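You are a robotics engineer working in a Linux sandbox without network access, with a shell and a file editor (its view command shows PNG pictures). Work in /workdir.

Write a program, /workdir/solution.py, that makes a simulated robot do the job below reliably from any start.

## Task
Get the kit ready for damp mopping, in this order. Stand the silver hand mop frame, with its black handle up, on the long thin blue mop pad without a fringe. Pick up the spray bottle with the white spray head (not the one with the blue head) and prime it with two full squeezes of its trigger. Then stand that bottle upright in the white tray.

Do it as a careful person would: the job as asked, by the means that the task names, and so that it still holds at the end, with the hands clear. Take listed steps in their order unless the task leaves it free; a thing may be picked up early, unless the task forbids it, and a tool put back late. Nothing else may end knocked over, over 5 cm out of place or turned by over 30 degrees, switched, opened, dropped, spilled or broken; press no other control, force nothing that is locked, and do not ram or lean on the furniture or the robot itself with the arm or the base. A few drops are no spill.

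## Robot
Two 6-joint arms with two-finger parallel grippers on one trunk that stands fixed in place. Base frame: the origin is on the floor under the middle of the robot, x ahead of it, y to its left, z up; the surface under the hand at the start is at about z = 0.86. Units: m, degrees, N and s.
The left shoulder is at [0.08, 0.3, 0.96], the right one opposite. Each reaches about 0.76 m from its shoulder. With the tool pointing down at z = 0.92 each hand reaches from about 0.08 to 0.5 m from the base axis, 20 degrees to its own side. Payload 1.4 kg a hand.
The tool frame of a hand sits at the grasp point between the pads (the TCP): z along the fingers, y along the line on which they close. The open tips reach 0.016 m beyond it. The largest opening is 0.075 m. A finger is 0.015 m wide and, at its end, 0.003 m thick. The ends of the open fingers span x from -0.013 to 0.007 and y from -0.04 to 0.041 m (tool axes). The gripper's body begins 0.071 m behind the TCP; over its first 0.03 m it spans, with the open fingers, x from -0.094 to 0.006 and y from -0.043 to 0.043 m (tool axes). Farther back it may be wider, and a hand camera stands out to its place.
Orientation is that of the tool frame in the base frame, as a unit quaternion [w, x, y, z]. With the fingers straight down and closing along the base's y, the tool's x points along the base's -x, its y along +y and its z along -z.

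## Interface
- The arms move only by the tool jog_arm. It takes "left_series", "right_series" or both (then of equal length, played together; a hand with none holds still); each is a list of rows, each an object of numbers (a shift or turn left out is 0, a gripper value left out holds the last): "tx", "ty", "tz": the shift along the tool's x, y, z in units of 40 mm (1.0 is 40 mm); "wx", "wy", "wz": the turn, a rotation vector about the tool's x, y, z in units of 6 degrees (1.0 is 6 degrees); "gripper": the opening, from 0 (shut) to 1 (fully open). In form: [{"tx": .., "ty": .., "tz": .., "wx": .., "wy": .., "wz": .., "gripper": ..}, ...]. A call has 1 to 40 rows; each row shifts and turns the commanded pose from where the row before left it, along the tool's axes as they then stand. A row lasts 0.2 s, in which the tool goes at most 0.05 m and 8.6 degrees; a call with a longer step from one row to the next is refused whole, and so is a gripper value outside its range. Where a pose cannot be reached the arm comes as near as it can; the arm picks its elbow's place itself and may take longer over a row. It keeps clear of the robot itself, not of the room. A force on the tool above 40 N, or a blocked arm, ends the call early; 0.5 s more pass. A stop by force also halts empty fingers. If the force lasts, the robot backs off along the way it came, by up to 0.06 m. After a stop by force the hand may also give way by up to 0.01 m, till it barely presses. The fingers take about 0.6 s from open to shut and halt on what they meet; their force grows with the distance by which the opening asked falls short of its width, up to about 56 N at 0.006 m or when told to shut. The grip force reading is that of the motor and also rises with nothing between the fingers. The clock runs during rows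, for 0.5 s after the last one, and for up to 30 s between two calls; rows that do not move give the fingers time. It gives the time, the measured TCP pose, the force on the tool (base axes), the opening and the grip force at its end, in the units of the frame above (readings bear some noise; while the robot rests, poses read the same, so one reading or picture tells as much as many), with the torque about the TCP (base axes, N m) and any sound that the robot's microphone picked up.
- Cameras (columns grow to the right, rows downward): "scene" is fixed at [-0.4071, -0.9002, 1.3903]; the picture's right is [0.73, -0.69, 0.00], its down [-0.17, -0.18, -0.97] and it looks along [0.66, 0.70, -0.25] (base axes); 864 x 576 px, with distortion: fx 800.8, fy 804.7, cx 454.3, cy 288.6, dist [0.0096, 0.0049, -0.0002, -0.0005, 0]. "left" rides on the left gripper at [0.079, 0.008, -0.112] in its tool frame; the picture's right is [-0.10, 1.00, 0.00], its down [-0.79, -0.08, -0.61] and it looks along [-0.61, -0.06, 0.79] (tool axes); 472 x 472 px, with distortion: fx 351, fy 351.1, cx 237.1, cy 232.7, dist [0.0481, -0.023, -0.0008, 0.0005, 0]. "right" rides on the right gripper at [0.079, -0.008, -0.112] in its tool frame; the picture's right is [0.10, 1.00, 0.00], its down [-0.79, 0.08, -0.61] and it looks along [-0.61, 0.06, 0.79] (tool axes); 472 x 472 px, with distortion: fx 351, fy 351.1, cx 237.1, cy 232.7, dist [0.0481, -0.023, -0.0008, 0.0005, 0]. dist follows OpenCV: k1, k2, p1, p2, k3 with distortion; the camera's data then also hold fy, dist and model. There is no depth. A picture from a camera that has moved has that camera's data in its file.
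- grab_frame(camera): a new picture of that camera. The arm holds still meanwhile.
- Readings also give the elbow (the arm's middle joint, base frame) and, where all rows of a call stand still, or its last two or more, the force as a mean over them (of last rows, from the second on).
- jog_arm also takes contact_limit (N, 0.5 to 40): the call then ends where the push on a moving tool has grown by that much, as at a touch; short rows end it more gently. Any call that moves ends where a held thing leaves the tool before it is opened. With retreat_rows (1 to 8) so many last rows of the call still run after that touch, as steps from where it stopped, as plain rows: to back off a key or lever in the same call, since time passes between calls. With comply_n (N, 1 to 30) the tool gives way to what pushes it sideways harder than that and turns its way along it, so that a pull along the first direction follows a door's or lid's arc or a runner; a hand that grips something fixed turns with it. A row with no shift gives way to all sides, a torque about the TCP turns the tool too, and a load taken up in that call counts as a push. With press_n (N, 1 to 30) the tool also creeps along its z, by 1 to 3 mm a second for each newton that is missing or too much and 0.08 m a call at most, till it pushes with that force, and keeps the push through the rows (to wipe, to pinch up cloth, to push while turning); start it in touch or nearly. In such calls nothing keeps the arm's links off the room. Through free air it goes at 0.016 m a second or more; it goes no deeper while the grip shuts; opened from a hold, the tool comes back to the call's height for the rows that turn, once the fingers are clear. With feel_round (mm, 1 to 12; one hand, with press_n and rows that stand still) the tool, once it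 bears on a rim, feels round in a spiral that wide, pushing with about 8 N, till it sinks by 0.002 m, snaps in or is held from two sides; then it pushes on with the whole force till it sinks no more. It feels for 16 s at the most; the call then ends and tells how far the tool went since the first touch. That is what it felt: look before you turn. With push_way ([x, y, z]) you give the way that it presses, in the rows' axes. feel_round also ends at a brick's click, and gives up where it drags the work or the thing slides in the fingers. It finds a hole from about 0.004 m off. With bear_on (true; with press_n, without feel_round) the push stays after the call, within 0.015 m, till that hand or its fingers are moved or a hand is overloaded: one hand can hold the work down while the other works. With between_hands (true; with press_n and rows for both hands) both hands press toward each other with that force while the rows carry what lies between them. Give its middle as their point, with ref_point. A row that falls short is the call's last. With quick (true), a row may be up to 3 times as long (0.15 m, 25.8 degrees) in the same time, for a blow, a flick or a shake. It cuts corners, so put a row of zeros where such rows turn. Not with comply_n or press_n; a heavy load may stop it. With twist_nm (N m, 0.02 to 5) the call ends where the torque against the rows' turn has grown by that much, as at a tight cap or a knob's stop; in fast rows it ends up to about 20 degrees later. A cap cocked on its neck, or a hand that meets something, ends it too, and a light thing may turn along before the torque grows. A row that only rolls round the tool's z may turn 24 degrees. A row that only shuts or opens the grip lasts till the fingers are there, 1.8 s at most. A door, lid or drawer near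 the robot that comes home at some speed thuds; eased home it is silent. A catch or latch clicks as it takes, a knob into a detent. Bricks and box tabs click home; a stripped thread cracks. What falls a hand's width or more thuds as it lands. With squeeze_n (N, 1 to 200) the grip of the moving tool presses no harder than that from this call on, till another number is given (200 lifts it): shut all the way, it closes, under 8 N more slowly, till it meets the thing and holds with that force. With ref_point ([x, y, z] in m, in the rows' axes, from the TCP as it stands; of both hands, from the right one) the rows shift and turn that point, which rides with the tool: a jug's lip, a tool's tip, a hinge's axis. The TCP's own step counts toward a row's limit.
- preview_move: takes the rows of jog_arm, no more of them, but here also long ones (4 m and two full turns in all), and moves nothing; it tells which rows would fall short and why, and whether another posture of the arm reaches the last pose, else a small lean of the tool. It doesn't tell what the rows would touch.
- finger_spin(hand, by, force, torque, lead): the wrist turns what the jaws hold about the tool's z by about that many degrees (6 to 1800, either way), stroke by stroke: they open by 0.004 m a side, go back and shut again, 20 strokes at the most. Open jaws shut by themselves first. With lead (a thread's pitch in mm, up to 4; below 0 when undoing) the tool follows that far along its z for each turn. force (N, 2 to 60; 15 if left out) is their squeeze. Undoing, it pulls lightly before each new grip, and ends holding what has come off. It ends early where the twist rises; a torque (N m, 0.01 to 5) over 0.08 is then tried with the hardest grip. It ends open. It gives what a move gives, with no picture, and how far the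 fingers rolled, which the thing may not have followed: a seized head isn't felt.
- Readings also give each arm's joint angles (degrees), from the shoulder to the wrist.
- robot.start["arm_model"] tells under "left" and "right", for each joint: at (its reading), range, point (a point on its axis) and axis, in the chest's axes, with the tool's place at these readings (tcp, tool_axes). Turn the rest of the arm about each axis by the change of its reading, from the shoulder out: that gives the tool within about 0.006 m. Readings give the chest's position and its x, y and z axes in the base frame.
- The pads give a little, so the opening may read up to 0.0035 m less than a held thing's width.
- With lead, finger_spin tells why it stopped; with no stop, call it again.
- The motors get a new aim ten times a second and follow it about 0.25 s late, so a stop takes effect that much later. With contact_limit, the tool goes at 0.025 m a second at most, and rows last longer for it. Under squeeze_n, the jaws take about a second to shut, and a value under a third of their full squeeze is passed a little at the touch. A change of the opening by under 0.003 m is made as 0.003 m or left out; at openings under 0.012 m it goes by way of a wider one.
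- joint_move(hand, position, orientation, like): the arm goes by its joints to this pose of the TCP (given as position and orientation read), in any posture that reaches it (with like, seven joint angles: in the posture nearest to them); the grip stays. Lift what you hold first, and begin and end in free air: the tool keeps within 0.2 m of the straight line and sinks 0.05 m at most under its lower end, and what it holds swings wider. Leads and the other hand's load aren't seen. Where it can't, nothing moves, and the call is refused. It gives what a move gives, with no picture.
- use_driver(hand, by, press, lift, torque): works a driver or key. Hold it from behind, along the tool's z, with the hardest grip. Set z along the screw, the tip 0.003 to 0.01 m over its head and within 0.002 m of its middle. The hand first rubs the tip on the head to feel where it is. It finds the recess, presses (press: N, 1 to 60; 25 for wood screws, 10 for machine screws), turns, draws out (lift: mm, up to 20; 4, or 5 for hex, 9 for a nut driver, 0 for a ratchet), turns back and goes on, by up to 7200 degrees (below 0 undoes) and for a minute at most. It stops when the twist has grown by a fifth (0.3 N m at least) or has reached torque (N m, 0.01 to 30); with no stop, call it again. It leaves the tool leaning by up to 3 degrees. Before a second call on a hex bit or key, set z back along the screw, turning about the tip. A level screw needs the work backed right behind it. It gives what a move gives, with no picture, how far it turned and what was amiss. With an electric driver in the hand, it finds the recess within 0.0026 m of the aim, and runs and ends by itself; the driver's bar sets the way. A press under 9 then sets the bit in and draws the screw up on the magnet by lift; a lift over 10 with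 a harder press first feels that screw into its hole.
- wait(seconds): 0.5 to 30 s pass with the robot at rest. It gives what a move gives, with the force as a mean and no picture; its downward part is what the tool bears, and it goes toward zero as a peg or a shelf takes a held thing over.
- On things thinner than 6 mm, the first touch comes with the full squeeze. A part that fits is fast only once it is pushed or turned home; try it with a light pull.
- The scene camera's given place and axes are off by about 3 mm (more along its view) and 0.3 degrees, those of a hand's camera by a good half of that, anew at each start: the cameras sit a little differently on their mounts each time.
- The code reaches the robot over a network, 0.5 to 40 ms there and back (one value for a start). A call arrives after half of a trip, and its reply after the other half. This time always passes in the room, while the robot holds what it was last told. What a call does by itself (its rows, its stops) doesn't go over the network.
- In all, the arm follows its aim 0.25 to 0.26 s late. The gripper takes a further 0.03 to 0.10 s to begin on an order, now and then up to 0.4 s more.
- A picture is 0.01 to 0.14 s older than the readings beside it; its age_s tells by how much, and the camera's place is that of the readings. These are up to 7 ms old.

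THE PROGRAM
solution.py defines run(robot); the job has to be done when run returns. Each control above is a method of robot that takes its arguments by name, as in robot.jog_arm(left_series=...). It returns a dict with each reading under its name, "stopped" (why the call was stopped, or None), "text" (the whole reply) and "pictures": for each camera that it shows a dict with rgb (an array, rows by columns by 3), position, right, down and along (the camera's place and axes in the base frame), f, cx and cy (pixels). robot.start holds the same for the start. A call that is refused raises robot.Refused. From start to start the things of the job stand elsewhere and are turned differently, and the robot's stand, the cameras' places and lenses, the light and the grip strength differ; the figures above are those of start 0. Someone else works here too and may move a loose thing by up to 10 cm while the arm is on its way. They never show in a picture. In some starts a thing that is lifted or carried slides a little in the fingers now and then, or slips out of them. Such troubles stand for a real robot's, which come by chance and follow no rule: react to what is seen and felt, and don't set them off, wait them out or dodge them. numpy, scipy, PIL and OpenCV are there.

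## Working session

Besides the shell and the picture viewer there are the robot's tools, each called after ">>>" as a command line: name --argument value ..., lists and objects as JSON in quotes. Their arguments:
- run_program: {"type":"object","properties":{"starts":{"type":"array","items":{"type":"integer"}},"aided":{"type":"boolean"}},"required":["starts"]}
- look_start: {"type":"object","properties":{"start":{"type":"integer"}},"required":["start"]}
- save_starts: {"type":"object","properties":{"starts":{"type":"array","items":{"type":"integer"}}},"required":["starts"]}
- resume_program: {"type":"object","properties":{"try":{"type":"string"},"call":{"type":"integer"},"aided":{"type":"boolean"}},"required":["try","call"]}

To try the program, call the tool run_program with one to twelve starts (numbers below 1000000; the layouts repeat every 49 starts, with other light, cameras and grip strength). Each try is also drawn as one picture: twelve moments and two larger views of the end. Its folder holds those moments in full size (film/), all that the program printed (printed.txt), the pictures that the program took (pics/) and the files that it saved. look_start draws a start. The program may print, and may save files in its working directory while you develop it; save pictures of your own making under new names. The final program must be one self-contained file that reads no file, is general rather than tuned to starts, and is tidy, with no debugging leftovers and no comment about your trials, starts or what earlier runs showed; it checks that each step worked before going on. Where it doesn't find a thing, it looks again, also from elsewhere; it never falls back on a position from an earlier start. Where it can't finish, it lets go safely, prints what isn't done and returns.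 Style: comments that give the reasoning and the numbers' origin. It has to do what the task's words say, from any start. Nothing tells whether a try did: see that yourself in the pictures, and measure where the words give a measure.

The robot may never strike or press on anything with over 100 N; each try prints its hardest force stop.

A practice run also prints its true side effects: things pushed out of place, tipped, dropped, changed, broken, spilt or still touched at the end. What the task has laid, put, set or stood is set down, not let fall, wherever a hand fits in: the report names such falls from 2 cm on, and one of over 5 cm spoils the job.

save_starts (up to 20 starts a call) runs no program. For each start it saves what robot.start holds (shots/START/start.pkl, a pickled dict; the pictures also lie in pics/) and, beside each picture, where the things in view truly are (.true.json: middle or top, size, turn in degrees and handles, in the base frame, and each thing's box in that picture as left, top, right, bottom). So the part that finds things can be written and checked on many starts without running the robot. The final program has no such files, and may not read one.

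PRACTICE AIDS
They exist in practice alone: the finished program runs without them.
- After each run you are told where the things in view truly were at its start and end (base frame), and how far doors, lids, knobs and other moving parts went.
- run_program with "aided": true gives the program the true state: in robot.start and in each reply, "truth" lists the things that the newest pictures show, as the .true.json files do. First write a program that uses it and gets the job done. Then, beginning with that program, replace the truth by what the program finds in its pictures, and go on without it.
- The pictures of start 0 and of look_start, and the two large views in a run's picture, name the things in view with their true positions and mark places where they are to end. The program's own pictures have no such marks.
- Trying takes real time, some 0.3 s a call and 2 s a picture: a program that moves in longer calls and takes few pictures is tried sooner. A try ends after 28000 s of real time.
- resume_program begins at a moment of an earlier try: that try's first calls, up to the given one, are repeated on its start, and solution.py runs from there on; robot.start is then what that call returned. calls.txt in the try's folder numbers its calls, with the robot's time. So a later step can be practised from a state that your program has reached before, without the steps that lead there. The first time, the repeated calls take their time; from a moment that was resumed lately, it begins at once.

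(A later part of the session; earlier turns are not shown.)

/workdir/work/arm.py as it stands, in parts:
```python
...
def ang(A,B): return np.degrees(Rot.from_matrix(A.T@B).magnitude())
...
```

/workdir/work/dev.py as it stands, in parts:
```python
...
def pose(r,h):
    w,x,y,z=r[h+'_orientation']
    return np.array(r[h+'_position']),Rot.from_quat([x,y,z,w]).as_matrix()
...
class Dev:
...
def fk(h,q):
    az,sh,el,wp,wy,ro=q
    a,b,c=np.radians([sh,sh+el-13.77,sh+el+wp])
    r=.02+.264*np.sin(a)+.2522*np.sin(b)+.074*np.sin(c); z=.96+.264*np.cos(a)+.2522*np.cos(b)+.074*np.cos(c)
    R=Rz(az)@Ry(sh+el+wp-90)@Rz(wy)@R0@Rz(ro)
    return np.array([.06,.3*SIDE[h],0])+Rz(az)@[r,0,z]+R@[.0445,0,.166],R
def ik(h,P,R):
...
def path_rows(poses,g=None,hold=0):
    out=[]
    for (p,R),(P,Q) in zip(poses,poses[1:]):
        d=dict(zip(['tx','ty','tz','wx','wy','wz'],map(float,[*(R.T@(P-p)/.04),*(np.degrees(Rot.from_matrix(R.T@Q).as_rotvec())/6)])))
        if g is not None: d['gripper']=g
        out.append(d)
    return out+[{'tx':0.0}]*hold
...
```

View /workdir/start0/pics/000_scene.png

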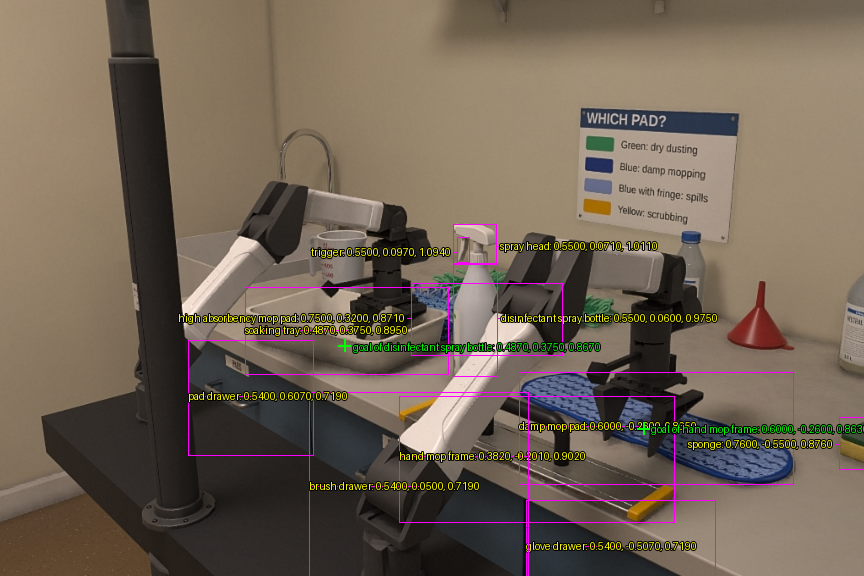

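```bash
cd /workdir; cat work/cam.py work/mont.py; for r in runs/*; do echo $r; ls $r $r/pics | tr '\n' ' '; echo; done; cat shots/0/pics/000_scene.true.json | head -c 4000
```

```text
import numpy as np, json, cv2
from PIL import Image
def load(p):
    c=json.load(open(p[:-4]+'.json')); c={k:(np.array(v) if isinstance(v,list) else v) for k,v in c.items()}
    c['rgb']=np.array(Image.open(p).convert('RGB')); return c
def proj(c,P):
    P=np.asarray(P,float); d=P-c['position']
    z=d@c['along']; x=d@c['right']/z; y=d@c['down']/z
    k1,k2,p1,p2,k3=c['dist']; r=x*x+y*y; g=1+r*(k1+r*(k2+r*k3))
    u=x*g+2*p1*x*y+p2*(r+2*x*x); v=y*g+p1*(r+2*y*y)+2*p2*x*y
    return np.stack([c['f']*u+c['cx'],c['fy']*v+c['cy']],-1)
def rect(c,o,a,b,ra,rb,res,grid=None):
    A,B=np.meshgrid(np.arange(ra[0],ra[1],res),np.arange(rb[1],rb[0],-res))
    P=np.array(o)+A[...,None]*np.array(a)+B[...,None]*np.array(b)
    uv=proj(c,P).astype(np.float32)
    im=cv2.remap(c['rgb'],uv[...,0],uv[...,1],cv2.INTER_CUBIC)
    im[(P-c['position'])@c['along']<0]=0
    if grid:
        ov=im.copy()
        for v in np.arange(np.ceil(ra[0]/grid)*grid,ra[1],grid):
            x=int(round((v-ra[0])/res)); cv2.line(ov,(x,0),(x,im.shape[0]),(255,0,0),1); cv2.putText(im,'%.0f'%(v*1000),(x+2,12),0,.4,(255,255,0))
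        for v in np.arange(np.ceil(rb[0]/grid)*grid,rb[1],grid):
            y=int(round((rb[1]-v)/res)); cv2.line(ov,(0,y),(im.shape[1],y),(255,0,0),1); cv2.putText(im,'%.0f'%(v*1000),(2,y-2),0,.4,(255,255,0))
        im=cv2.addWeighted(im,.7,ov,.3,0)
    return im
import sys
from PIL import Image, ImageDraw
def mont(files, out, cols, scale=1.0, labels=None):
    ims=[Image.open(f).convert('RGB') for f in files]
    w=max(i.width for i in ims); h=max(i.height for i in ims)
    w=int(w*scale);h=int(h*scale)
    rows=(len(ims)+cols-1)//cols
    M=Image.new('RGB',(w*cols,h*rows))
    for k,i in enumerate(ims):
        i=i.resize((int(i.width*scale),int(i.height*scale)),Image.LANCZOS)
        ImageDraw.Draw(i).text((4,4),labels[k] if labels else files[k][-40:],fill=(255,255,0))
        M.paste(i,((k%cols)*w,(k//cols)*h))
    M.save(out)
if __name__=='__main__':
    mont(sys.argv[4:],sys.argv[1],int(sys.argv[2]),float(sys.argv[3]))
runs/004_start0
runs/004_start0: calls.txt film film.png log.pkl pics printed.txt solution.py  runs/004_start0/pics: 000_left.json 000_left.png 000_right.json 000_right.png 000_scene.json 000_scene.png 004_left.json 004_left.png 007_right.json 007_right.png 008_scene.json 008_scene.png 010_left.json 010_left.png 012_left.json 012_left.png 014_left.json 014_left.png 016_left.json 016_left.png 019_left.json 019_left.png 020_scene.json 020_scene.png 023_left.json 023_left.png 026_right.json 026_right.png 027_scene.json 027_scene.png 028_left.json 028_left.png 
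runs/005_start25
runs/005_start25: calls.txt film film.png log.pkl pics printed.txt solution.py  runs/005_start25/pics: 000_left.json 000_left.png 000_right.json 000_right.png 000_scene.json 000_scene.png 023_right.json 023_right.png 025_right.json 025_right.png 027_right.json 027_right.png 030_right.json 030_right.png 032_scene.json 032_scene.png 034_scene.json 034_scene.png 035_right.json 035_right.png 037_scene.json 037_scene.png 038_right.json 038_right.png 040_scene.json 040_scene.png 041_right.json 041_right.png 043_scene.json 043_scene.png 045_scene.json 045_scene.png 047_right.json 047_right.png 051_left.json 051_left.png 053_left.json 053_left.png 055_left.json 055_left.png 057_left.json 057_left.png 058_scene.json 058_scene.png 060_left.json 060_left.png 061_scene.json 061_scene.png 063_left.json 063_left.png 064_scene.json 064_scene.png 066_right.json 066_right.png 069_right.json 069_right.png 070_left.json 070_left.png 071_scene.json 071_scene.png 
runs/006_start25
runs/006_start25: calls.txt film film.png pics printed.txt solution.py  runs/006_start25/pics: 000_left.json 000_left.png 000_right.json 000_right.png 000_scene.json 000_scene.png 008_right.json 008_right.png 010_right.json 010_right.png 014_right.json 014_right.png 016_scene.json 016_scene.png 018_scene.json 018_scene.png 019_right.json 019_right.png 021_scene.json 021_scene.png 022_right.json 022_right.png 024_scene.json 024_scene.png 025_right.json 025_right.png 027_scene.json 027_scene.png 029_scene.json 029_scene.png 031_right.json 031_right.png 035_right.json 035_right.png 038_right.json 038_right.png 044_right.json 044_right.png 046_right.json 046_right.png 047_scene.json 047_scene.png 049_right.json 049_right.png 050_scene.json 050_scene.png 052_right.json 052_right.png 053_scene.json 053_scene.png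 055_scene.json 055_scene.png 057_scene.json 057_scene.png 059_scene.json 059_scene.png 061_right.json 061_right.png 065_left.json 065_left.png 069_left.json 069_left.png 075_left.json 075_left.png 077_left.json 077_left.png 078_scene.json 078_scene.png 080_left.json 080_left.png 081_scene.json 081_scene.png 083_left.json 083_left.png 084_scene.json 084_scene.png 
runs/007_start25
runs/007_start25: calls.txt data.pkl film film.png pics printed.txt solution.py  runs/007_start25/pics: 000_left.json 000_left.png 000_right.json 000_right.png 000_scene.json 000_scene.png 015_scene.json 015_scene.png 022_scene.json 022_scene.png 027_scene.json 027_scene.png 029_scene.json 029_scene.png 031_scene.json 031_scene.png 033_scene.json 033_scene.png 039_left.json 039_left.png 043_left.json 043_left.png 045_left.json 045_left.png 048_left.json 048_left.png 049_scene.json 049_scene.png 054_left.json 054_left.png 055_scene.json 055_scene.png 059_left.json 059_left.png 060_scene.json 060_scene.png 
runs/008_start25
runs/008_start25: calls.txt film film.png pics printed.txt solution.py  runs/008_start25/pics: 000_left.json 000_left.png 000_right.json 000_right.png 000_scene.json 000_scene.png 014_scene.json 014_scene.png 016_scene.json 016_scene.png 019_scene.json 019_scene.png 023_scene.json 023_scene.png 026_scene.json 026_scene.png 029_scene.json 029_scene.png 038_scene.json 038_scene.png 040_scene.json 040_scene.png 043_scene.json 043_scene.png 045_scene.json 045_scene.png 
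runs/009_start25
runs/009_start25: calls.txt film film.png pics printed.txt solution.py  runs/009_start25/pics: 047_scene.json 047_scene.png 
runs/010_start25
runs/010_start25: calls.txt film film.png printed.txt solution.py 
{"time_s": 0.0, "things": [{"name": "hand mop frame", "centre": [0.382, -0.201, 0.902], "size": [0.44, 0.088, 0.085], "yaw": 92.0, "tilt": 0, "foot_top_z": [0.86, 0.945], "handles": [[0.382, -0.201, 0.93]], "box": [399, 396, 674, 522]}, {"name": "damp mop pad", "centre": [0.6, -0.26, 0.865], "corners": [[0.67, -0.056, 0.865], [0.544, -0.052, 0.865], [0.53, -0.464, 0.865], [0.656, -0.468, 0.865]], "top_z": 0.865, "own_corners": [[0.539, -0.061, 0.865], [0.526, -0.454, 0.865], [0.661, -0.459, 0.865], [0.674, -0.066, 0.865]], "lies_open": 1.0, "box": [519, 372, 793, 484]}, {"name": "disinfectant spray bottle", "centre": [0.55, 0.06, 0.975], "size": [0.086, 0.082, 0.23], "yaw": -90.0, "tilt": 0, "foot_top_z": [0.86, 1.09], "box": [453, 263, 497, 376]}, {"name": "trigger", "centre": [0.55, 0.097, 1.094], "moves": "turns", "axis": [-1.0, 0.0, 0.0], "pivot": [0.55, 0.09, 1.117], "now": -0.0, "shut_open": [0.0, 20.0], "box": [457, 237, 469, 262]}, {"name": "soaking tray", "centre": [0.487, 0.375, 0.895], "size": [0.23, 0.36, 0.07], "yaw": 11.0, "tilt": 0, "foot_top_z": [0.86, 0.93], "box": [245, 287, 448, 374]}, {"name": "high absorbency mop pad", "centre": [0.75, 0.32, 0.871], "corners": [[0.822, 0.114, 0.871], [0.808, 0.531, 0.871], [0.678, 0.526, 0.871], [0.692, 0.109, 0.871]], "top_z": 0.871, "own_corners": [[0.673, 0.517, 0.871], [0.687, 0.118, 0.871], [0.827, 0.123, 0.871], [0.813, 0.522, 0.871]], "lies_open": 1.0, "box": [411, 283, 562, 355]}, {"name": "glove drawer", "centre": [0.54, -0.507, 0.719], "handles": [[0.322, -0.507, 0.725]], "moves": "slides",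 "axis": [-1.0, 0.0, 0.0], "now": 0.0, "shut_open": [0.0, 0.4], "box": [526, 500, 715, 594]}, {"name": "brush drawer", "centre": [0.54, 0.05, 0.719], "handles": [[0.322, 0.05, 0.725]], "moves": "slides", "axis": [-1.0, 0.0, 0.0], "now": 0.0, "shut_open": [0.0, 0.4], "box": [309, 392, 528, 582]}, {"name": "spray head", "centre": [0.55, 0.071, 1.011], "size": [0.092, 0.033, 0.256], "yaw": -90.0, "tilt": 0, "foot_top_z": [0.883, 1.139], "box": [453, 224, 496, 264]}, {"name": "pad drawer", "centre": [0.54, 0.607, 0.719], "handles": [[0.322, 0.607, 0.725]], "moves": "slides", "axis": [-1.0, 0.0, 0.0], "now": 0.0, "shut_open": [0.0, 0.4], "box": [188, 340, 313, 455]}, {"name": "sponge", "centre": [0.76, -0.55, 0.876], "corners": [[0.808, -0.525, 0.863], [0.719, -0.516, 0.863], [0.712, -0.575, 0.863], [0.801, -0.584, 0.889]], "top_z": 0.892, "box": [839, 417, 910, 469]}]}ls: cannot access 'runs/010_start25/pics': No such file or directory
```

```bash
cd /workdir; cat runs/008_start25/printed.txt | cut -c1-220; cat runs/008_start25/calls.txt | cut -c1-160
```

```text
l 0.9  [0.496 0.301 0.919] W 0 miss [-1.6 -0.1  0.3] [-0.  -0.1  0. ] lead -0  [-10.7, 0.1, -2.6] 0.0749
l 2.9  [0.496 0.301 1.019] W 0 miss [ 0.3  0.4 -6.3] [0.  0.8 0. ] lead 6  [-4.8, 0.0, -3.8] 0.0749
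r 3.8  [ 0.331 -0.532  0.921] W 0 miss [-1.8  0.5 -6.3] [ 0.6  0.7 -0.1] lead 6  [-0.4, 1.6, -2.6] 0.0749
r 5.7  [ 0.331 -0.532  1.021] W 0 miss [ 0.1 -0.1 -6.4] [ 0.4  0.9 -0. ] lead 6  [1.3, -1.6, -1.2] 0.0749
l 8.0  [0.3  0.38 1.1 ] W 0 miss [2.1 0.2 0.9] [ 0.2 -0.4  0.3] lead -1  [2.1, 0.0, 3.1] 0.0749
r 12.3  [ 0.376 -0.26   1.01 ] W 0 miss [-1.7 -0.1 -0.8] [0.2 0.4 0.2] lead 1  [-0.2, -1.5, -1.1] 0.0749
r 14.8  [ 0.44  -0.26   0.933] W 0 miss [-1.1 -0.4  4.8] [-0.1 -0.4 -0.2] lead -5  [-0.3, 0.4, 2.6] 0.0749
r 15.5 settle [ 0.44  -0.26   0.933] W 0 miss [0.2 0.3 0.1] [-0.1 -0.4 -0.2] lead -4  [0.0, -0.3, 2.1] 0.0749
r 17.4  [ 0.44  -0.26   0.933] W 0 miss [ 0.1  0.4 -1.8] [-0.4 -0.   0.2] lead -2  [-3.0, 0.0, 0.9] 0.0216
r 18.4  [ 0.44  -0.26   0.933] W 5 miss [ 1.1 -0.6 -0.8] [-0.6 -0.5  0.2] lead 25  [3.5, 1.9, -2.8] 0.0216
    hand mop frame {'centre': [0.441, -0.26, 0.903], 'yaw': -90.0, 'tilt': 0, 'foot_top_z': [0.86, 0.945]}
r 19.9 air [ 0.44  -0.26   0.983] W 5 miss [ 1.  -0.7 -7.1] [-0.7 -0.   0.2] lead 32  [0.7, 0.3, -7.6] 0.0216
    hand mop frame {'centre': [0.44, -0.261, 0.946], 'yaw': -90.0, 'tilt': 0, 'foot_top_z': [0.903, 0.989]}
r 20.7 air [ 0.44  -0.26   0.973] W 5 miss [3.  0.  2.7] [-0.3 -0.8  0.2] lead 23  [3.0, 1.0, -1.2] 0.0216
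r 23.3 air [ 0.6   -0.26   0.993] W 5 miss [-0.8  2.5  3.7] [ 0.1 -1.2  0.1] lead 32  [1.5, 0.0, -3.3] 0.0216
    hand mop frame {'centre': [0.599, -0.259, 0.967], 'yaw': -93.0, 'tilt': 1, 'foot_top_z': [0.921, 1.012]}
r 24.1 air [ 0.6   -0.26   0.973] W 5 miss [0.2 1.9 9.1] [ 0.1 -1.4 -0.1] lead 26  [0.6, -0.5, -1.1] 0.0216
r 24.8 settle [ 0.6   -0.26   0.973] W 5 miss [0.1 0.8 1.9] [ 0.  -1.5 -0.2] lead 26  [3.5, 2.2, -0.9] 0.0216
r 25.5 settle [ 0.6   -0.26   0.973] W 5 miss [0.  1.  0.3] [ 0.1 -1.4 -0.2] lead 26  [-0.4, 0.9, -1.5] 0.0216
    hand mop frame {'centre': [0.6, -0.26, 0.944], 'yaw': -93.0, 'tilt': 1, 'foot_top_z': [0.898, 0.989]}
r 27.3  [ 0.6   -0.26   0.943] W 5 miss [ 1.5 -1.5  1.1] [-0.  -1.5 -0.1] lead 25  [4.0, 1.5, -1.7] 0.0216
r 28.6  [ 0.6   -0.26   0.943] W 0 miss [-2.  -0.1 -2.2] [-0.3 -0.   0.5] lead 2  [-1.6, 0.0, -1.9] 0.0216
    hand mop frame {'centre': [0.598, -0.263, 0.912], 'yaw': -92.0, 'tilt': 0, 'foot_top_z': [0.869, 0.955]}
r 30.6  [ 0.6   -0.26   0.943] W 0 miss [-2.9  0.8 -2.5] [-0.3  0.1  0.4] lead 2  [-2.1, -0.9, -0.6] 0.0749
r 32.7  [ 0.523 -0.26   1.035] W 0 miss [ 2.5  0.8 -4.7] [-0.2  0.2  0.3] lead 5  [2.8, -0.9, 0.0] 0.0749
    hand mop frame {'centre': [0.598, -0.262, 0.912], 'yaw': -92.0, 'tilt': 0, 'foot_top_z': [0.87, 0.954]}
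    damp mop pad {'centre': [0.598, -0.262, 0.865]}
r 37.0  [ 0.45  -0.113  1.131] W 0 miss [ 0.8  1.  -1.2] [-0.5  0.5  0.1] lead 1  [1.6, 0.5, -0.7] 0.0749
r 39.6  [0.525 0.017 1.081] W 0 miss [-2.2 -2.8 -2.6] [-0.5  0.2  0.3] lead 3  [-8.4, -3.6, -0.4] 0.0559
r 40.3 settle [0.525 0.017 1.081] W 0 miss [-1.1  0.   3. ] [-0.2 -0.5  0.4] lead -1  [-4.0, -2.7, -0.2] 0.0559
r 41.0 settle [0.525 0.017 1.081] W 0 miss [0.3 0.3 0.4] [-0.3 -0.3  0.3] lead -1  [-5.2, -3.6, 0.4] 0.0559
r 43.1  [0.549 0.057 1.081] W 0 miss [ 0.8 -3.3  0.4] [-0.2 -0.2 -0.1] lead -1  [-4.5, -3.2, -2.0] 0.0559
r 44.8  [0.549 0.057 1.081] W 0 miss [ 0.1 -1.9 -1.5] [ 0.1  0.6 -0.2] lead 1  [-3.8, -3.0, 0.8] 0.0317
    disinfectant spray bottle {'centre': [0.549, 0.063, 0.976], 'yaw': -90.0, 'tilt': 2, 'foot_top_z': [0.859, 1.093]}
r 47.8 air [0.55  0.06  1.121] W 7 miss [  3.4  -0.9 -17.3] [-1.   1.9 -0.6] lead 98  [-3.6, -1.6, -8.5] 0.0317
    disinfectant spray bottle {'centre': [0.551, 0.065, 0.996], 'yaw': -91.0, 'tilt': 3, 'foot_top_z': [0.878, 1.114]}
r 48.7 air [0.55  0.06  1.141] W 7 miss [  4.1   2.4 -16.5] [-0.9  1.7 -0.2] lead 98  [-8.6, -4.7, -12.9] 0.0317
r 49.4 air [0.55  0.06  1.131] W 7 miss [ 4.1  2.8 -7.4] [-0.7  1.4 -0.2] lead 89  [5.6, 3.4, -2.6] 0.0317
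    disinfectant spray bottle {'centre': [0.552, 0.07, 1.016], 'yaw': -90.0, 'tilt': 3, 'foot_top_z': [0.899, 1.134]}
r 52.7 air [ 0.47  -0.02   1.131] W 7 miss [ -0.7   0.  -47.5] [-5.7  7.1  0.4] lead 124 stopped in row 11 (right hand): the arm was blocked; the commanded pose is now the measured one [-0.2, -0.6, -1.9] 0.0317 stopped i
    disinfectant spray bottle {'centre': [0.463, -0.025, 0.98], 'yaw': -129.0, 'tilt': 10, 'foot_top_z': [0.858, 1.102]}
Traceback (most recent call last):
  File "solution.py", line 31, in run
    R.move(St+.05*U,Q,tag='air'); d.pic('scene',S)
    ~~~~~~^^^^^^^^^^^^^^^^^^^^^^
  File "/workdir/work/arm.py", line 23, in move
    s.d.r=r=s.d.robot.jog_arm(**{h+'_series':path_rows(poses,g,hold)},**k)
            ~~~~~~~~~~~~~~~~~^^^^^^^^^^^^^^^^^^^^^^^^^^^^^^^^^^^^^^^^^^^^^
Refused: row 1 steps farther than a row can; nothing moved
1 0.9 s jog_arm
2 2.9 s jog_arm
3 3.8 s jog_arm
4 5.7 s jog_arm
5 8.0 s jog_arm
6 12.3 s jog_arm
7 14.8 s jog_arm
8 15.5 s jog_arm
9 17.4 s jog_arm
10 18.4 s jog_arm
11 18.4 s grab_frame
12 19.9 s jog_arm
13 19.9 s grab_frame
14 20.7 s jog_arm
15 23.3 s jog_arm
16 23.3 s grab_frame
17 24.1 s jog_arm
18 24.8 s jog_arm
19 25.5 s jog_arm
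20 25.5 s grab_frame
21 27.3 s jog_arm
22 28.6 s jog_arm
23 28.6 s grab_frame
24 30.6 s jog_arm
25 32.7 s jog_arm
26 32.7 s grab_frame
27 37.0 s jog_arm
28 39.6 s jog_arm
29 40.3 s jog_arm
30 41.0 s jog_arm
31 43.1 s jog_arm
32 44.8 s jog_arm
33 44.9 s grab_frame
34 47.8 s jog_arm
35 47.9 s grab_frame
36 48.7 s jog_arm
37 49.4 s jog_arm
38 49.4 s grab_frame
39 52.7 s jog_arm
40 52.7 s grab_frame
```

```bash
cd /workdir; python3 work/mont.py work/m1.png 4 0.9 runs/006_start25/pics/0{08,10,14,19,31,35,38,44,46,61}_right.png runs/007_start25/pics/0{39,43,45,48,54,59}_left.png; python3 work/mont.py work/m2.png 2 0.9 runs/007_start25/pics/0{22,33,49,60}_scene.png
```

```text
(no output)
```

View /workdir/work/m1.png

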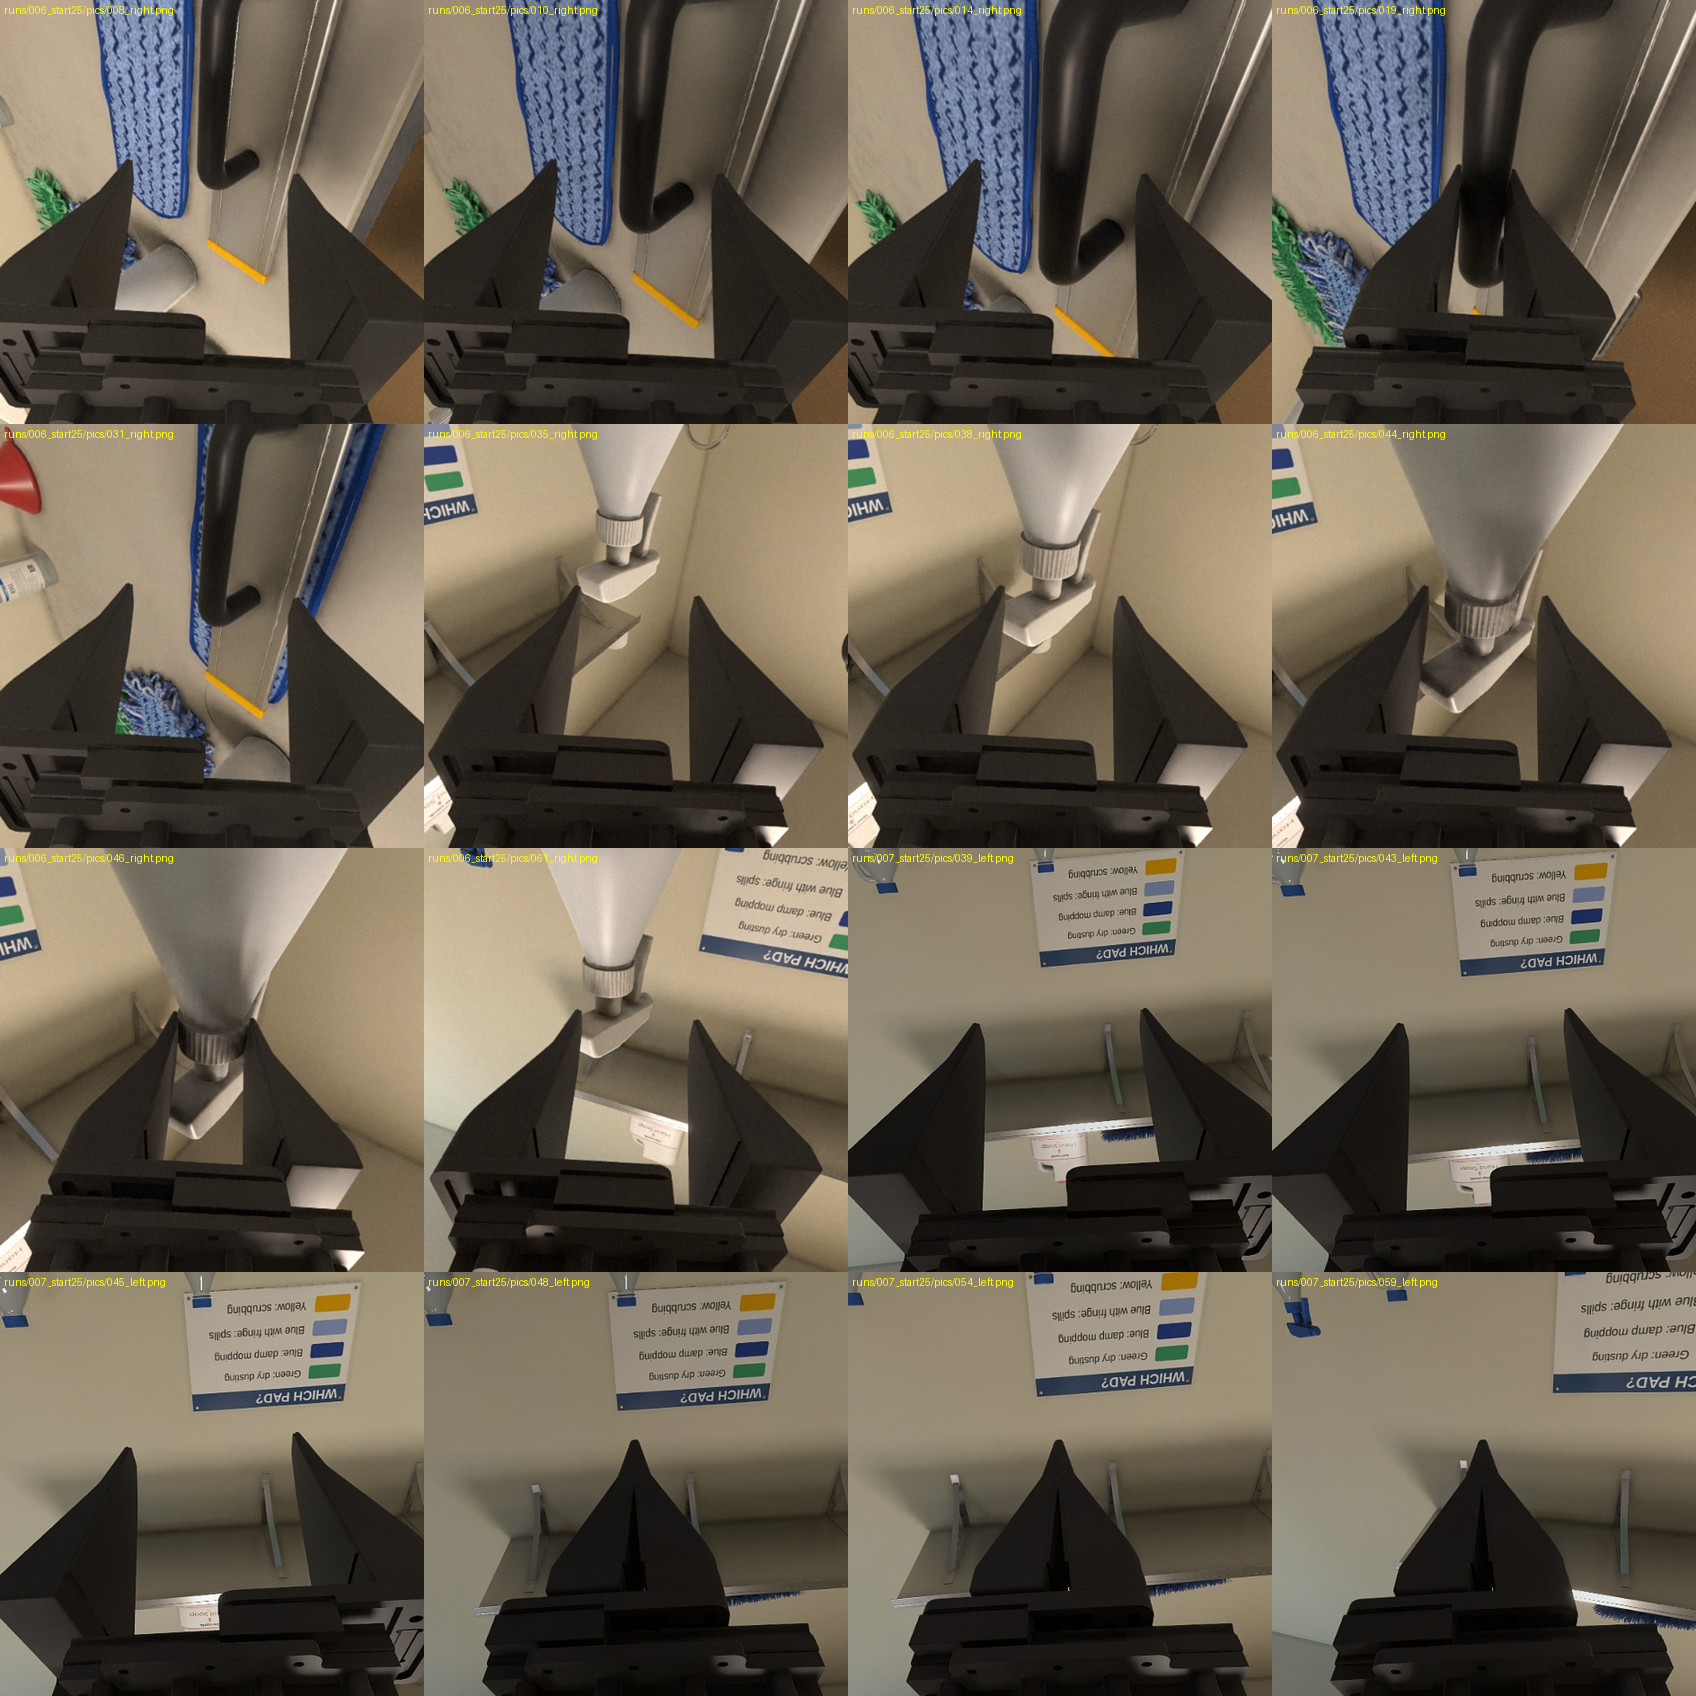

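View /workdir/work/m2.png

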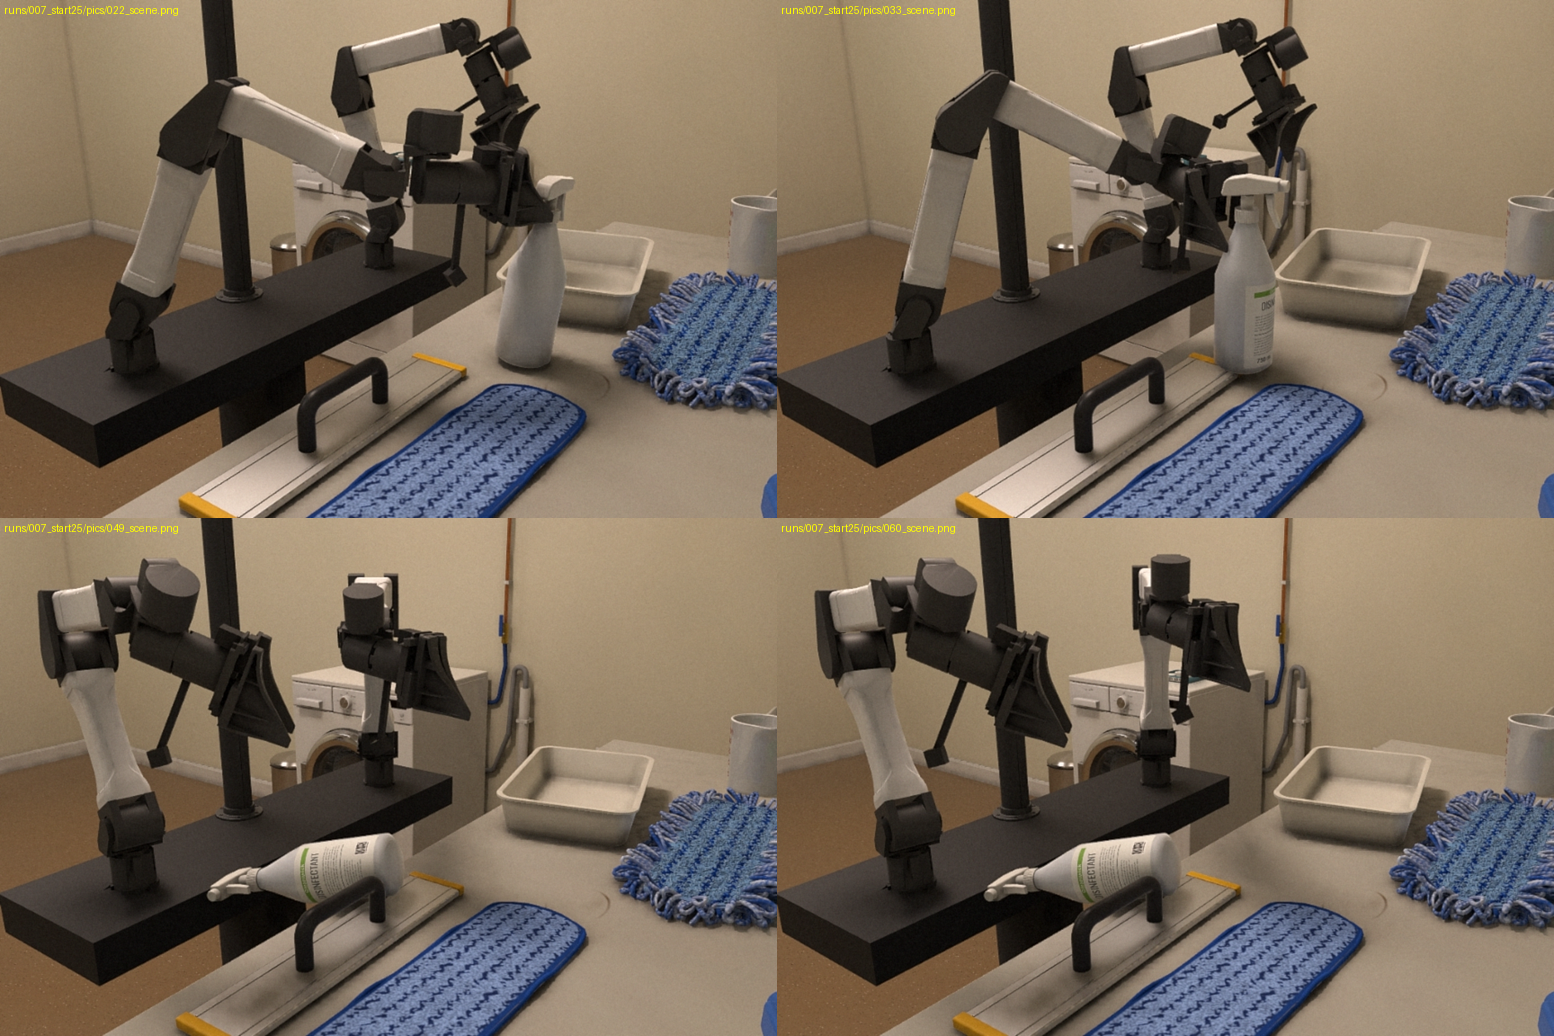

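```bash
cd /workdir; cat runs/009_start25/solution.py; cat runs/009_start25/printed.txt | cut -c1-250; cat runs/009_start25/calls.txt | tail -n 14; cat runs/010_start25/printed.txt | cut -c1-200 | paste - - | cut -c1-260
```

```text
import sys; sys.path.insert(0,'/workdir/work')
from arm import *
def run(robot):
    d=Dev(robot); T=d.T; R=Arm(d,'right'); U=np.array([0,0,1.])
    R.P=np.array([.55,.06,1.131]); R.Q=tool(60,0); R.load=7; R.trim=np.array([.002,.002,0]); R.cmd=R.aim(R.P,R.Q,7,R.trim)
    def show():
        q=ik('right',*pose(d.r,'right')); print('     q',np.round(q),'dq',np.round(ik('right',*R.cmd)-q,1),'lever',np.round(lever('right',q),2))
    def recover(P,Q):
        if d.r['stopped']:
            d.r=robot.wait(seconds=.5)
            R.P,R.Q=R.cmd; R.load=0; R.trim=np.zeros(3)
            R.move(R.P+.0*U,Q,load=7,speed=.2,tag='relift'); R.move(P,Q,speed=.2,tag='back')
    show()
    R.move(hold=15,tag='hold'); show(); recover(R.P,R.Q)
    for P,Q in [([.52,.03,1.131],tool(60,0)),([.48,0,1.131],tool(60,0)),([.48,0,1.131],tool(45,0)),([.48,0,1.131],tool(30,0)),([.48,0,1.131],tool(10,0)),([.48,0,1.131],tool(-15,0))]:
        R.move(P,Q,speed=.15,tag='go'); show(); recover(P,Q)
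        R.move(hold=15,tag='hold'); show(); recover(P,Q)
     q [ 28.  27.  81. -17.  32.   0.] dq [ -0.   -3.7  -1.4 -10.4   0.2  -0.1] lever [-0.   -0.59 -0.47 -0.21  0.    0.  ]
r 53.7 hold [0.55  0.06  1.131] W 7 miss [ -0.4  -0.3 -45.6] [-4.6  7.9 -0.3] lead 127 stopped in row 16 (right hand): the arm was blocked; the commanded pose is now the measured one [-0.2, -0.3, -2.9] 0.0317 stopped in row 16 (right hand): the arm w
     q [ 28.  28.  82. -11.  32.  -0.] dq [0. 0. 0. 0. 0. 0.] lever [ 0.   -0.58 -0.46 -0.21  0.01  0.  ]
r 56.5 relift [0.55  0.06  1.085] W 7 miss [ 2.5  1.4 -5.1] [0.1 1.4 0.1] lead 86 stopped in row 4 (right hand): the arm was blocked; the commanded pose is now the measured one [-0.5, -1.2, -0.4] 0.0312 stopped in row 4 (right hand): the arm was bloc
Traceback (most recent call last):
  File "solution.py", line 14, in run
    R.move(hold=15,tag='hold'); show(); recover(R.P,R.Q)
                                        ~~~~~~~^^^^^^^^^
  File "solution.py", line 12, in recover
    R.move(R.P+.0*U,Q,load=7,speed=.2,tag='relift'); R.move(P,Q,speed=.2,tag='back')
                                                     ~~~~~~^^^^^^^^^^^^^^^^^^^^^^^^^
  File "/workdir/work/arm.py", line 23, in move
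    s.d.r=r=s.d.robot.jog_arm(**{h+'_series':path_rows(poses,g,hold)},**k)
            ~~~~~~~~~~~~~~~~~^^^^^^^^^^^^^^^^^^^^^^^^^^^^^^^^^^^^^^^^^^^^^
Refused: row 1 steps farther than a row can; nothing moved
28 39.6 s jog_arm
29 40.3 s jog_arm
30 41.0 s jog_arm
31 43.1 s jog_arm
32 44.8 s jog_arm
33 44.9 s grab_frame
34 47.8 s jog_arm
35 47.9 s grab_frame
36 48.7 s jog_arm
37 49.4 s jog_arm
38 49.4 s grab_frame
39 53.7 s jog_arm
40 54.7 s wait
41 56.5 s jog_arm
r 47.0  [0.549 0.056 1.08 ] W 3.0 miss [0.  0.2 1.5] [ 0.  -0.2  0.1] lead 33  [-3.5, -3.6, -2.5] 0.0317	     lead 32.8 angle 5.7 dq [-0.  -1.2 -0.8 -3.8 -0.1  0.1]
r 48.9  [0.549 0.056 1.08 ] W 3.4 miss [0.4 0.7 1.7] [-0.1 -0.2  0.2] lead 37  [-3.5, -2.7, -3.6] 0.0317	     lead 37.2 angle 6.6 dq [-0.  -1.5 -0.6 -4.6 -0.2  0.2]
r 50.8  [0.549 0.056 1.08 ] W 3.8 miss [0.7 0.8 2.1] [-0.1 -0.2  0.2] lead 41  [-5.2, -3.4, -4.7] 0.0317	     lead 41.4 angle 7.4 dq [-0.  -1.7 -0.5 -5.2 -0.2  0.2]
r 52.7  [0.549 0.056 1.08 ] W 4.199999999999999 miss [0.7 0.8 2.3] [-0.1 -0.2  0.2] lead 46  [-3.2, -2.7, -4.0] 0.0317	     lead 45.8 angle 8.2 dq [-0.  -1.9 -0.6 -5.8 -0.2  0.2]
r 54.7  [0.549 0.056 1.08 ] W 4.6 miss [0.8 0.8 2.5] [-0.1 -0.2  0.2] lead 50  [-1.4, -0.5, -2.8] 0.0317	     lead 50.2 angle 9.0 dq [-0.  -2.  -0.7 -6.3 -0.2  0.2]
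r 56.6  [0.549 0.056 1.08 ] W 5.0 miss [0.9 0.5 2.5] [-0.1 -0.2  0.1] lead 55  [-2.0, -1.6, -4.2] 0.0317	     lead 54.8 angle 9.7 dq [ 0.  -2.2 -1.  -6.6 -0.2  0.2]
r 58.5  [0.549 0.056 1.08 ] W 5.3999999999999995 miss [1.  0.7 2.6] [-0.  -0.3  0.2] lead 59  [-4.6, -3.5, -5.3] 0.0317	     lead 59.3 angle 10.4 dq [ 0.  -2.4 -1.1 -7.  -0.2  0.2]
r 60.4  [0.549 0.056 1.08 ] W 5.799999999999999 miss [1.  0.7 2.8] [-0.1 -0.3  0.1] lead 64  [-4.3, -2.7, -5.0] 0.0317	     lead 63.7 angle 11.2 dq [-0.  -2.5 -1.1 -7.8 -0.   0.3]
r 62.3  [0.549 0.056 1.08 ] W 6.199999999999999 miss [0.9 1.  2.9] [-0.1 -0.3  0.1] lead 68  [-4.1, -2.7, -5.0] 0.0317	     lead 68.3 angle 11.9 dq [-0.  -2.7 -1.3 -8.1 -0.1  0.3]
r 64.3  [0.549 0.056 1.08 ] W 6.6 miss [1.  1.  2.9] [-0.  -0.4  0.1] lead 73  [-1.2, -0.8, -4.8] 0.0317	     lead 72.9 angle 12.6 dq [-0.1 -2.9 -1.5 -8.5 -0.   0.3]
r 66.2  [0.549 0.056 1.08 ] W 6.999999999999999 miss [1.  1.1 3.1] [-0.  -0.4  0.1] lead 77  [-1.0, -1.8, -5.4] 0.0317	     lead 77.3 angle 13.4 dq [-0.1 -3.  -1.5 -9.   0.   0.3]
r 68.1  [0.549 0.056 1.08 ] W 7.399999999999999 miss [-0.2  2.7  3.6] [-0.  -0.5  0.3] lead 81  [-1.9, -2.5, -6.6] 0.0317	     lead 81.5 angle 14.1 dq [-0.3 -3.2 -1.7 -9.5  0.   0.3]
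r 70.0  [0.549 0.056 1.08 ] W 7.799999999999999 miss [-0.2  2.4  3.8] [-0.  -0.6  0.4] lead 86  [-2.1, -1.3, -6.0] 0.0317	     lead 85.9 angle 14.8 dq [-0.2 -3.3 -1.8 -9.9 -0.1  0.4]
r 73.2  [0.546 0.054 1.21 ] W 0 miss [   6.9    7.3 -100.3] [-7.6 13.8  0.4] lead 100  [-1.1, -0.7, -8.7] 0.0317	     lead 100.8 angle 15.7 dq [-0.3 -4.2 -3.  -8.7 -0.2  0.3]
r 75.1  [0.546 0.054 1.215] W 0 miss [   7.4    7.7 -101.5] [-7.7 13.9  0.5] lead 102  [-1.3, -2.0, -9.8] 0.0317	     lead 102.1 angle 15.9 dq [-0.3 -4.3 -3.  -8.9 -0.2  0.4]
r 77.0  [0.546 0.054 1.22 ] W 0 miss [   7.8    8.  -101.8] [-7.8 13.8  0.4] lead 102  [-0.6, -1.2, -11.4] 0.0317	     lead 102.4 angle 15.8 dq [-0.3 -4.2 -3.2 -8.7 -0.1  0.5]
r 78.9  [0.546 0.054 1.225] W 0 miss [  8.8   8.5 -98.4] [-7.7 13.6  0.6] lead 98  [-2.2, -1.3, -10.2] 0.0317	     lead 99.2 angle 15.7 dq [-0.3 -4.3 -2.4 -9.2 -0.4  0.5]
r 80.8  [0.546 0.054 1.23 ] W 0 miss [  9.1   8.7 -97.7] [-7.7 13.6  0.4] lead 98  [-0.7, -0.8, -10.0] 0.0317	     lead 98.5 angle 15.7 dq [-0.3 -4.2 -2.4 -9.3 -0.1  0.5]
r 82.8  [0.546 0.054 1.235] W 0 miss [  9.4   9.1 -98.2] [-7.7 13.6  0.4] lead 98  [-1.6, -1.6, -11.2] 0.0317	     lead 99.1 angle 15.7 dq [-0.4 -4.2 -2.6 -9.2 -0.   0.5]
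r 84.7  [0.546 0.054 1.24 ] W 0 miss [  9.7   9.4 -95.7] [-7.5 13.3  0.6] lead 96  [-3.2, -1.9, -10.2] 0.0317	     lead 96.7 angle 15.3 dq [-0.3 -4.1 -2.3 -9.1 -0.3  0.5]
r 86.6  [0.546 0.054 1.245] W 0 miss [  9.5   9.3 -97.3] [-7.7 13.6  0.6] lead 97  [-2.6, -2.2, -10.2] 0.0317	     lead 98.2 angle 15.7 dq [-0.3 -4.  -2.6 -9.3 -0.3  0.5]
r 88.5  [0.546 0.054 1.25 ] W 0 miss [  9.8   8.9 -97.8] [-7.7 13.6  0.6] lead 98  [-1.6, -1.7, -9.9] 0.0317	     lead 98.7 angle 15.7 dq [-0.3 -3.9 -2.9 -9.1 -0.4  0.5]
r 90.5  [0.546 0.054 1.255] W 0 miss [ 10.    9.1 -95.5] [-7.4 13.3  0.5] lead 96  [-2.3, -1.4, -10.1] 0.0317	     lead 96.5 angle 15.3 dq [-0.3 -3.7 -3.1 -8.7 -0.2  0.4]
r 92.4  [0.546 0.054 1.26 ] W 0 miss [ 10.    9.  -93.4] [-7.4 13.1  0.5] lead 93  [-3.0, -1.6, -11.8] 0.0317	     lead 94.4 angle 15.1 dq [-0.3 -3.5 -2.9 -8.9 -0.3  0.5]
r 94.3  [0.546 0.054 1.265] W 0 miss [  9.7   8.9 -91.3] [-7.4 13.1  0.4] lead 91  [-4.2, -2.1, -10.8] 0.0317	     lead 92.3 angle 15.0 dq [-0.3 -3.2 -2.9 -9.1 -0.1  0.5]
r 96.2  [0.546 0.054 1.27 ] W 0 miss [  9.1   9.1 -89.6] [-7.4 12.9  0.3] lead 90  [-5.1, -3.2, -10.3] 0.0315	     lead 90.5 angle 14.8 dq [-0.4 -3.  -3.  -9.2 -0.   0.7]
r 98.2  [0.546 0.054 1.275] W 0 miss [  9.    9.2 -86.4] [-7.2 12.8  0.6] lead 86  [-6.4, -3.5, -11.0] 0.0315	     lead 87.4 angle 14.7 dq [-0.3 -3.  -2.5 -9.4 -0.3  0.5]
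r 100.1  [0.546 0.054 1.28 ] W 0 miss [  8.6   9.2 -86.7] [-7.2 12.7  0.5] lead 87  [-6.3, -4.5, -10.7] 0.0315	     lead 87.6 angle 14.6 dq [-0.4 -2.6 -3.1 -9.1 -0.1  0.6]
r 102.0  [0.546 0.054 1.285] W 0 miss [  8.8   9.3 -85.7] [-7.1 12.6  0.6] lead 86  [-6.2, -3.5, -11.7] 0.0315	     lead 86.7 angle 14.5 dq [-0.4 -2.6 -3.1 -9.1 -0.3  0.5]
r 103.9  [0.546 0.054 1.29 ] W 0 miss [  9.3   9.7 -85.6] [-7.2 12.5  0.6] lead 86  [-6.6, -4.9, -11.7] 0.0315	     lead 86.7 angle 14.4 dq [-0.4 -2.6 -3.1 -9.  -0.3  0.6]
r 105.8  [0.546 0.054 1.295] W 0 miss [  9.6  10.9 -86.5] [-7.1 12.6  0.6] lead 87  [-6.8, -4.3, -11.5] 0.0315	     lead 87.7 angle 14.5 dq [-0.5 -2.6 -3.2 -8.9 -0.2  0.5]
r 107.8  [0.546 0.054 1.3  ] W 0 miss [ 10.5  11.2 -86.7] [-7.1 12.6  0.5] lead 87  [-7.4, -3.2, -12.2] 0.0315	     lead 88.1 angle 14.4 dq [-0.5 -2.7 -3.4 -8.7 -0.1  0.5]
r 109.7  [0.546 0.054 1.305] W 0 miss [  9.9  10.9 -86.1] [-7.1 12.6  0.6] lead 86  [-5.4, -3.5, -11.6] 0.0315	     lead 87.4 angle 14.5 dq [-0.5 -2.4 -3.6 -8.8 -0.2  0.5]
```

```bash
cd /workdir; cat > solution.py <<'EOF'
import sys; sys.path.insert(0,'/workdir/work')
from arm import *
def run(robot):
    d=Dev(robot); h='right'
    def test(j,vals,hold=6):
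        cmd=pose(d.r,h); q0=ik(h,*cmd)
        for v in vals:
            new=fk(h,q0+np.eye(6)[j]*v)
            d.r=r=robot.jog_arm(right_series=path_rows([cmd,new],None,hold)); 
            p,Q=pose(r,h)
            print(j,v,r['t'],'lead %.0f ang %.1f'%(np.linalg.norm(new[0]-p)*1000,ang(Q,new[1])),np.round(ik(h,*new)-ik(h,p,Q),1),r['right_wrist_force'],(r['stopped'] or '')[:60]); cmd=new
            if r['stopped']: return
        print('none')
    test(3,[3,6,8,9,9.5,10,10.5,11,11.5,12,13,14,15,16])
    d.r=robot.wait(seconds=1)
    test(1,[2,4,5,6,7,8,9,10,11,12])
EOF
```

```text
(no output)
```

>>> resume_program --try "008_start25" --call 33 --aided true

```text
start 25: the program ran to its end; ended at 76 s after 16 calls; force stops 0; side effects: spray disinfectant/cap is still touched; picture: runs/011_start25/film.png
truly, at the start (base frame, m): hand mop frame middle [0.44, -0.26, 0.902], turned -90.0 degrees; damp mop pad middle [0.6, -0.26, 0.865], its own corners [[0.539, -0.061, 0.865], [0.526, -0.454, 0.865], [0.661, -0.459, 0.865], [0.674, -0.066, 0.865]], 100% lying open; disinfectant spray bottle middle [0.55, 0.06, 0.975], turned -90.0 degrees; trigger middle [0.55, 0.097, 1.094], turned to -0.0 degrees (shut 0.0, open 20.0); soaking tray middle [0.476, 0.389, 0.895], turned -167.0 degrees; high absorbency mop pad middle [0.75, 0.32, 0.871], its own corners [[0.673, 0.517, 0.871], [0.687, 0.118, 0.871], [0.827, 0.123, 0.871], [0.813, 0.522, 0.871]], 100% lying open; glove drawer middle [0.54, -0.507, 0.719], slid to 0.0 (shut 0.0, open 0.4); spray head middle [0.55, 0.071, 1.011], turned -90.0 degrees
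truly, at the end (base frame, m): hand mop frame middle [0.598, -0.262, 0.912], turned -92.0 degrees; damp mop pad middle [0.598, -0.262, 0.865], its own corners [[0.538, -0.062, 0.865], [0.523, -0.456, 0.865], [0.658, -0.461, 0.865], [0.673, -0.068, 0.865]], 100% lying open; disinfectant spray bottle middle [0.549, 0.063, 0.977], turned -92.0 degrees; trigger middle [0.551, 0.106, 1.094], turned to -0.0 degrees (shut 0.0, open 20.0); soaking tray middle [0.476, 0.389, 0.895], turned -167.0 degrees; spray head middle [0.549, 0.076, 1.012], turned -92.0 degrees; high absorbency mop pad middle [0.75, 0.32, 0.871], its own corners [[0.673, 0.517, 0.871], [0.687, 0.118, 0.871], [0.827, 0.123, 0.871], [0.813, 0.522, 0.871]], 100% lying open
truly, parts that move: trigger turns from 0 (shut) to 20 (open) degrees: -0 at the start, -0 to -0 on the way, -0 at the end; glove drawer slides from 0 (shut) to 400 (open) mm: 0 at the start, 0 to 0 on the way, 0 at the end
3 3 46.8 lead 11 ang 2.6 [ 0.  -0.   0.2  2.4  0.1 -0.1] [-1.8, -1.2, 0.5] 
3 6 48.7 lead 23 ang 4.6 [-0.1 -0.2  1.5  3.2  0.3  0.3] [-2.0, -2.1, -0.1] 
3 8 50.6 lead 30 ang 6.6 [-0.2 -0.1  1.6  4.8  0.5  0.5] [-0.5, -1.5, 0.4] 
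3 9 52.6 lead 34 ang 7.3 [-0.2 -0.1  1.8  5.2  0.7  0.5] [1.6, 1.3, 0.7] 
3 9.5 54.5 lead 36 ang 7.8 [-0.2 -0.1  1.7  5.9  0.7  0.5] [1.2, 0.7, -0.3] 
3 10 56.4 lead 38 ang 8.3 [-0.2 -0.1  1.7  6.4  0.7  0.5] [1.7, 1.1, 0.2] 
3 10.5 58.3 lead 40 ang 8.7 [-0.2 -0.1  1.9  6.5  0.7  0.6] [1.7, 1.9, 0.7] 
3 11 60.2 lead 42 ang 8.9 [-0.1 -0.1  2.1  6.6  0.6  0.7] [-0.9, 1.0, -0.1] 
3 11.5 62.2 lead 44 ang 9.4 [-0.2 -0.2  2.2  7.   0.7  0.6] [3.8, 1.5, 1.6] 
3 12 64.1 lead 45 ang 9.9 [-0.2 -0.1  2.2  7.4  0.8  0.6] [3.2, 3.0, 2.4] 
3 13 66.0 lead 49 ang 10.6 [-0.3 -0.1  2.4  8.   1.   0.7] [0.8, 0.7, 0.6] 
3 14 67.9 lead 53 ang 11.5 [-0.3 -0.1  2.4  8.8  0.9  0.7] [2.8, 0.9, 0.8] 
3 15 69.9 lead 57 ang 12.3 [-0.2 -0.   2.6  9.3  1.   0.9] [3.2, 2.0, 1.0] 
3 16 71.8 lead 60 ang 13.3 [-0.3  0.1  2.5 10.2  1.   1. ] [2.8, 1.6, 0.7] 
none
1 2 75.7 lead 23 ang 2.4 [ 0.   1.9  0.3  0.2  0.1 -0. ] [0.1, 1.2, 0.9] stopped in row 7 (right hand): the arm was blocked; the comm
```

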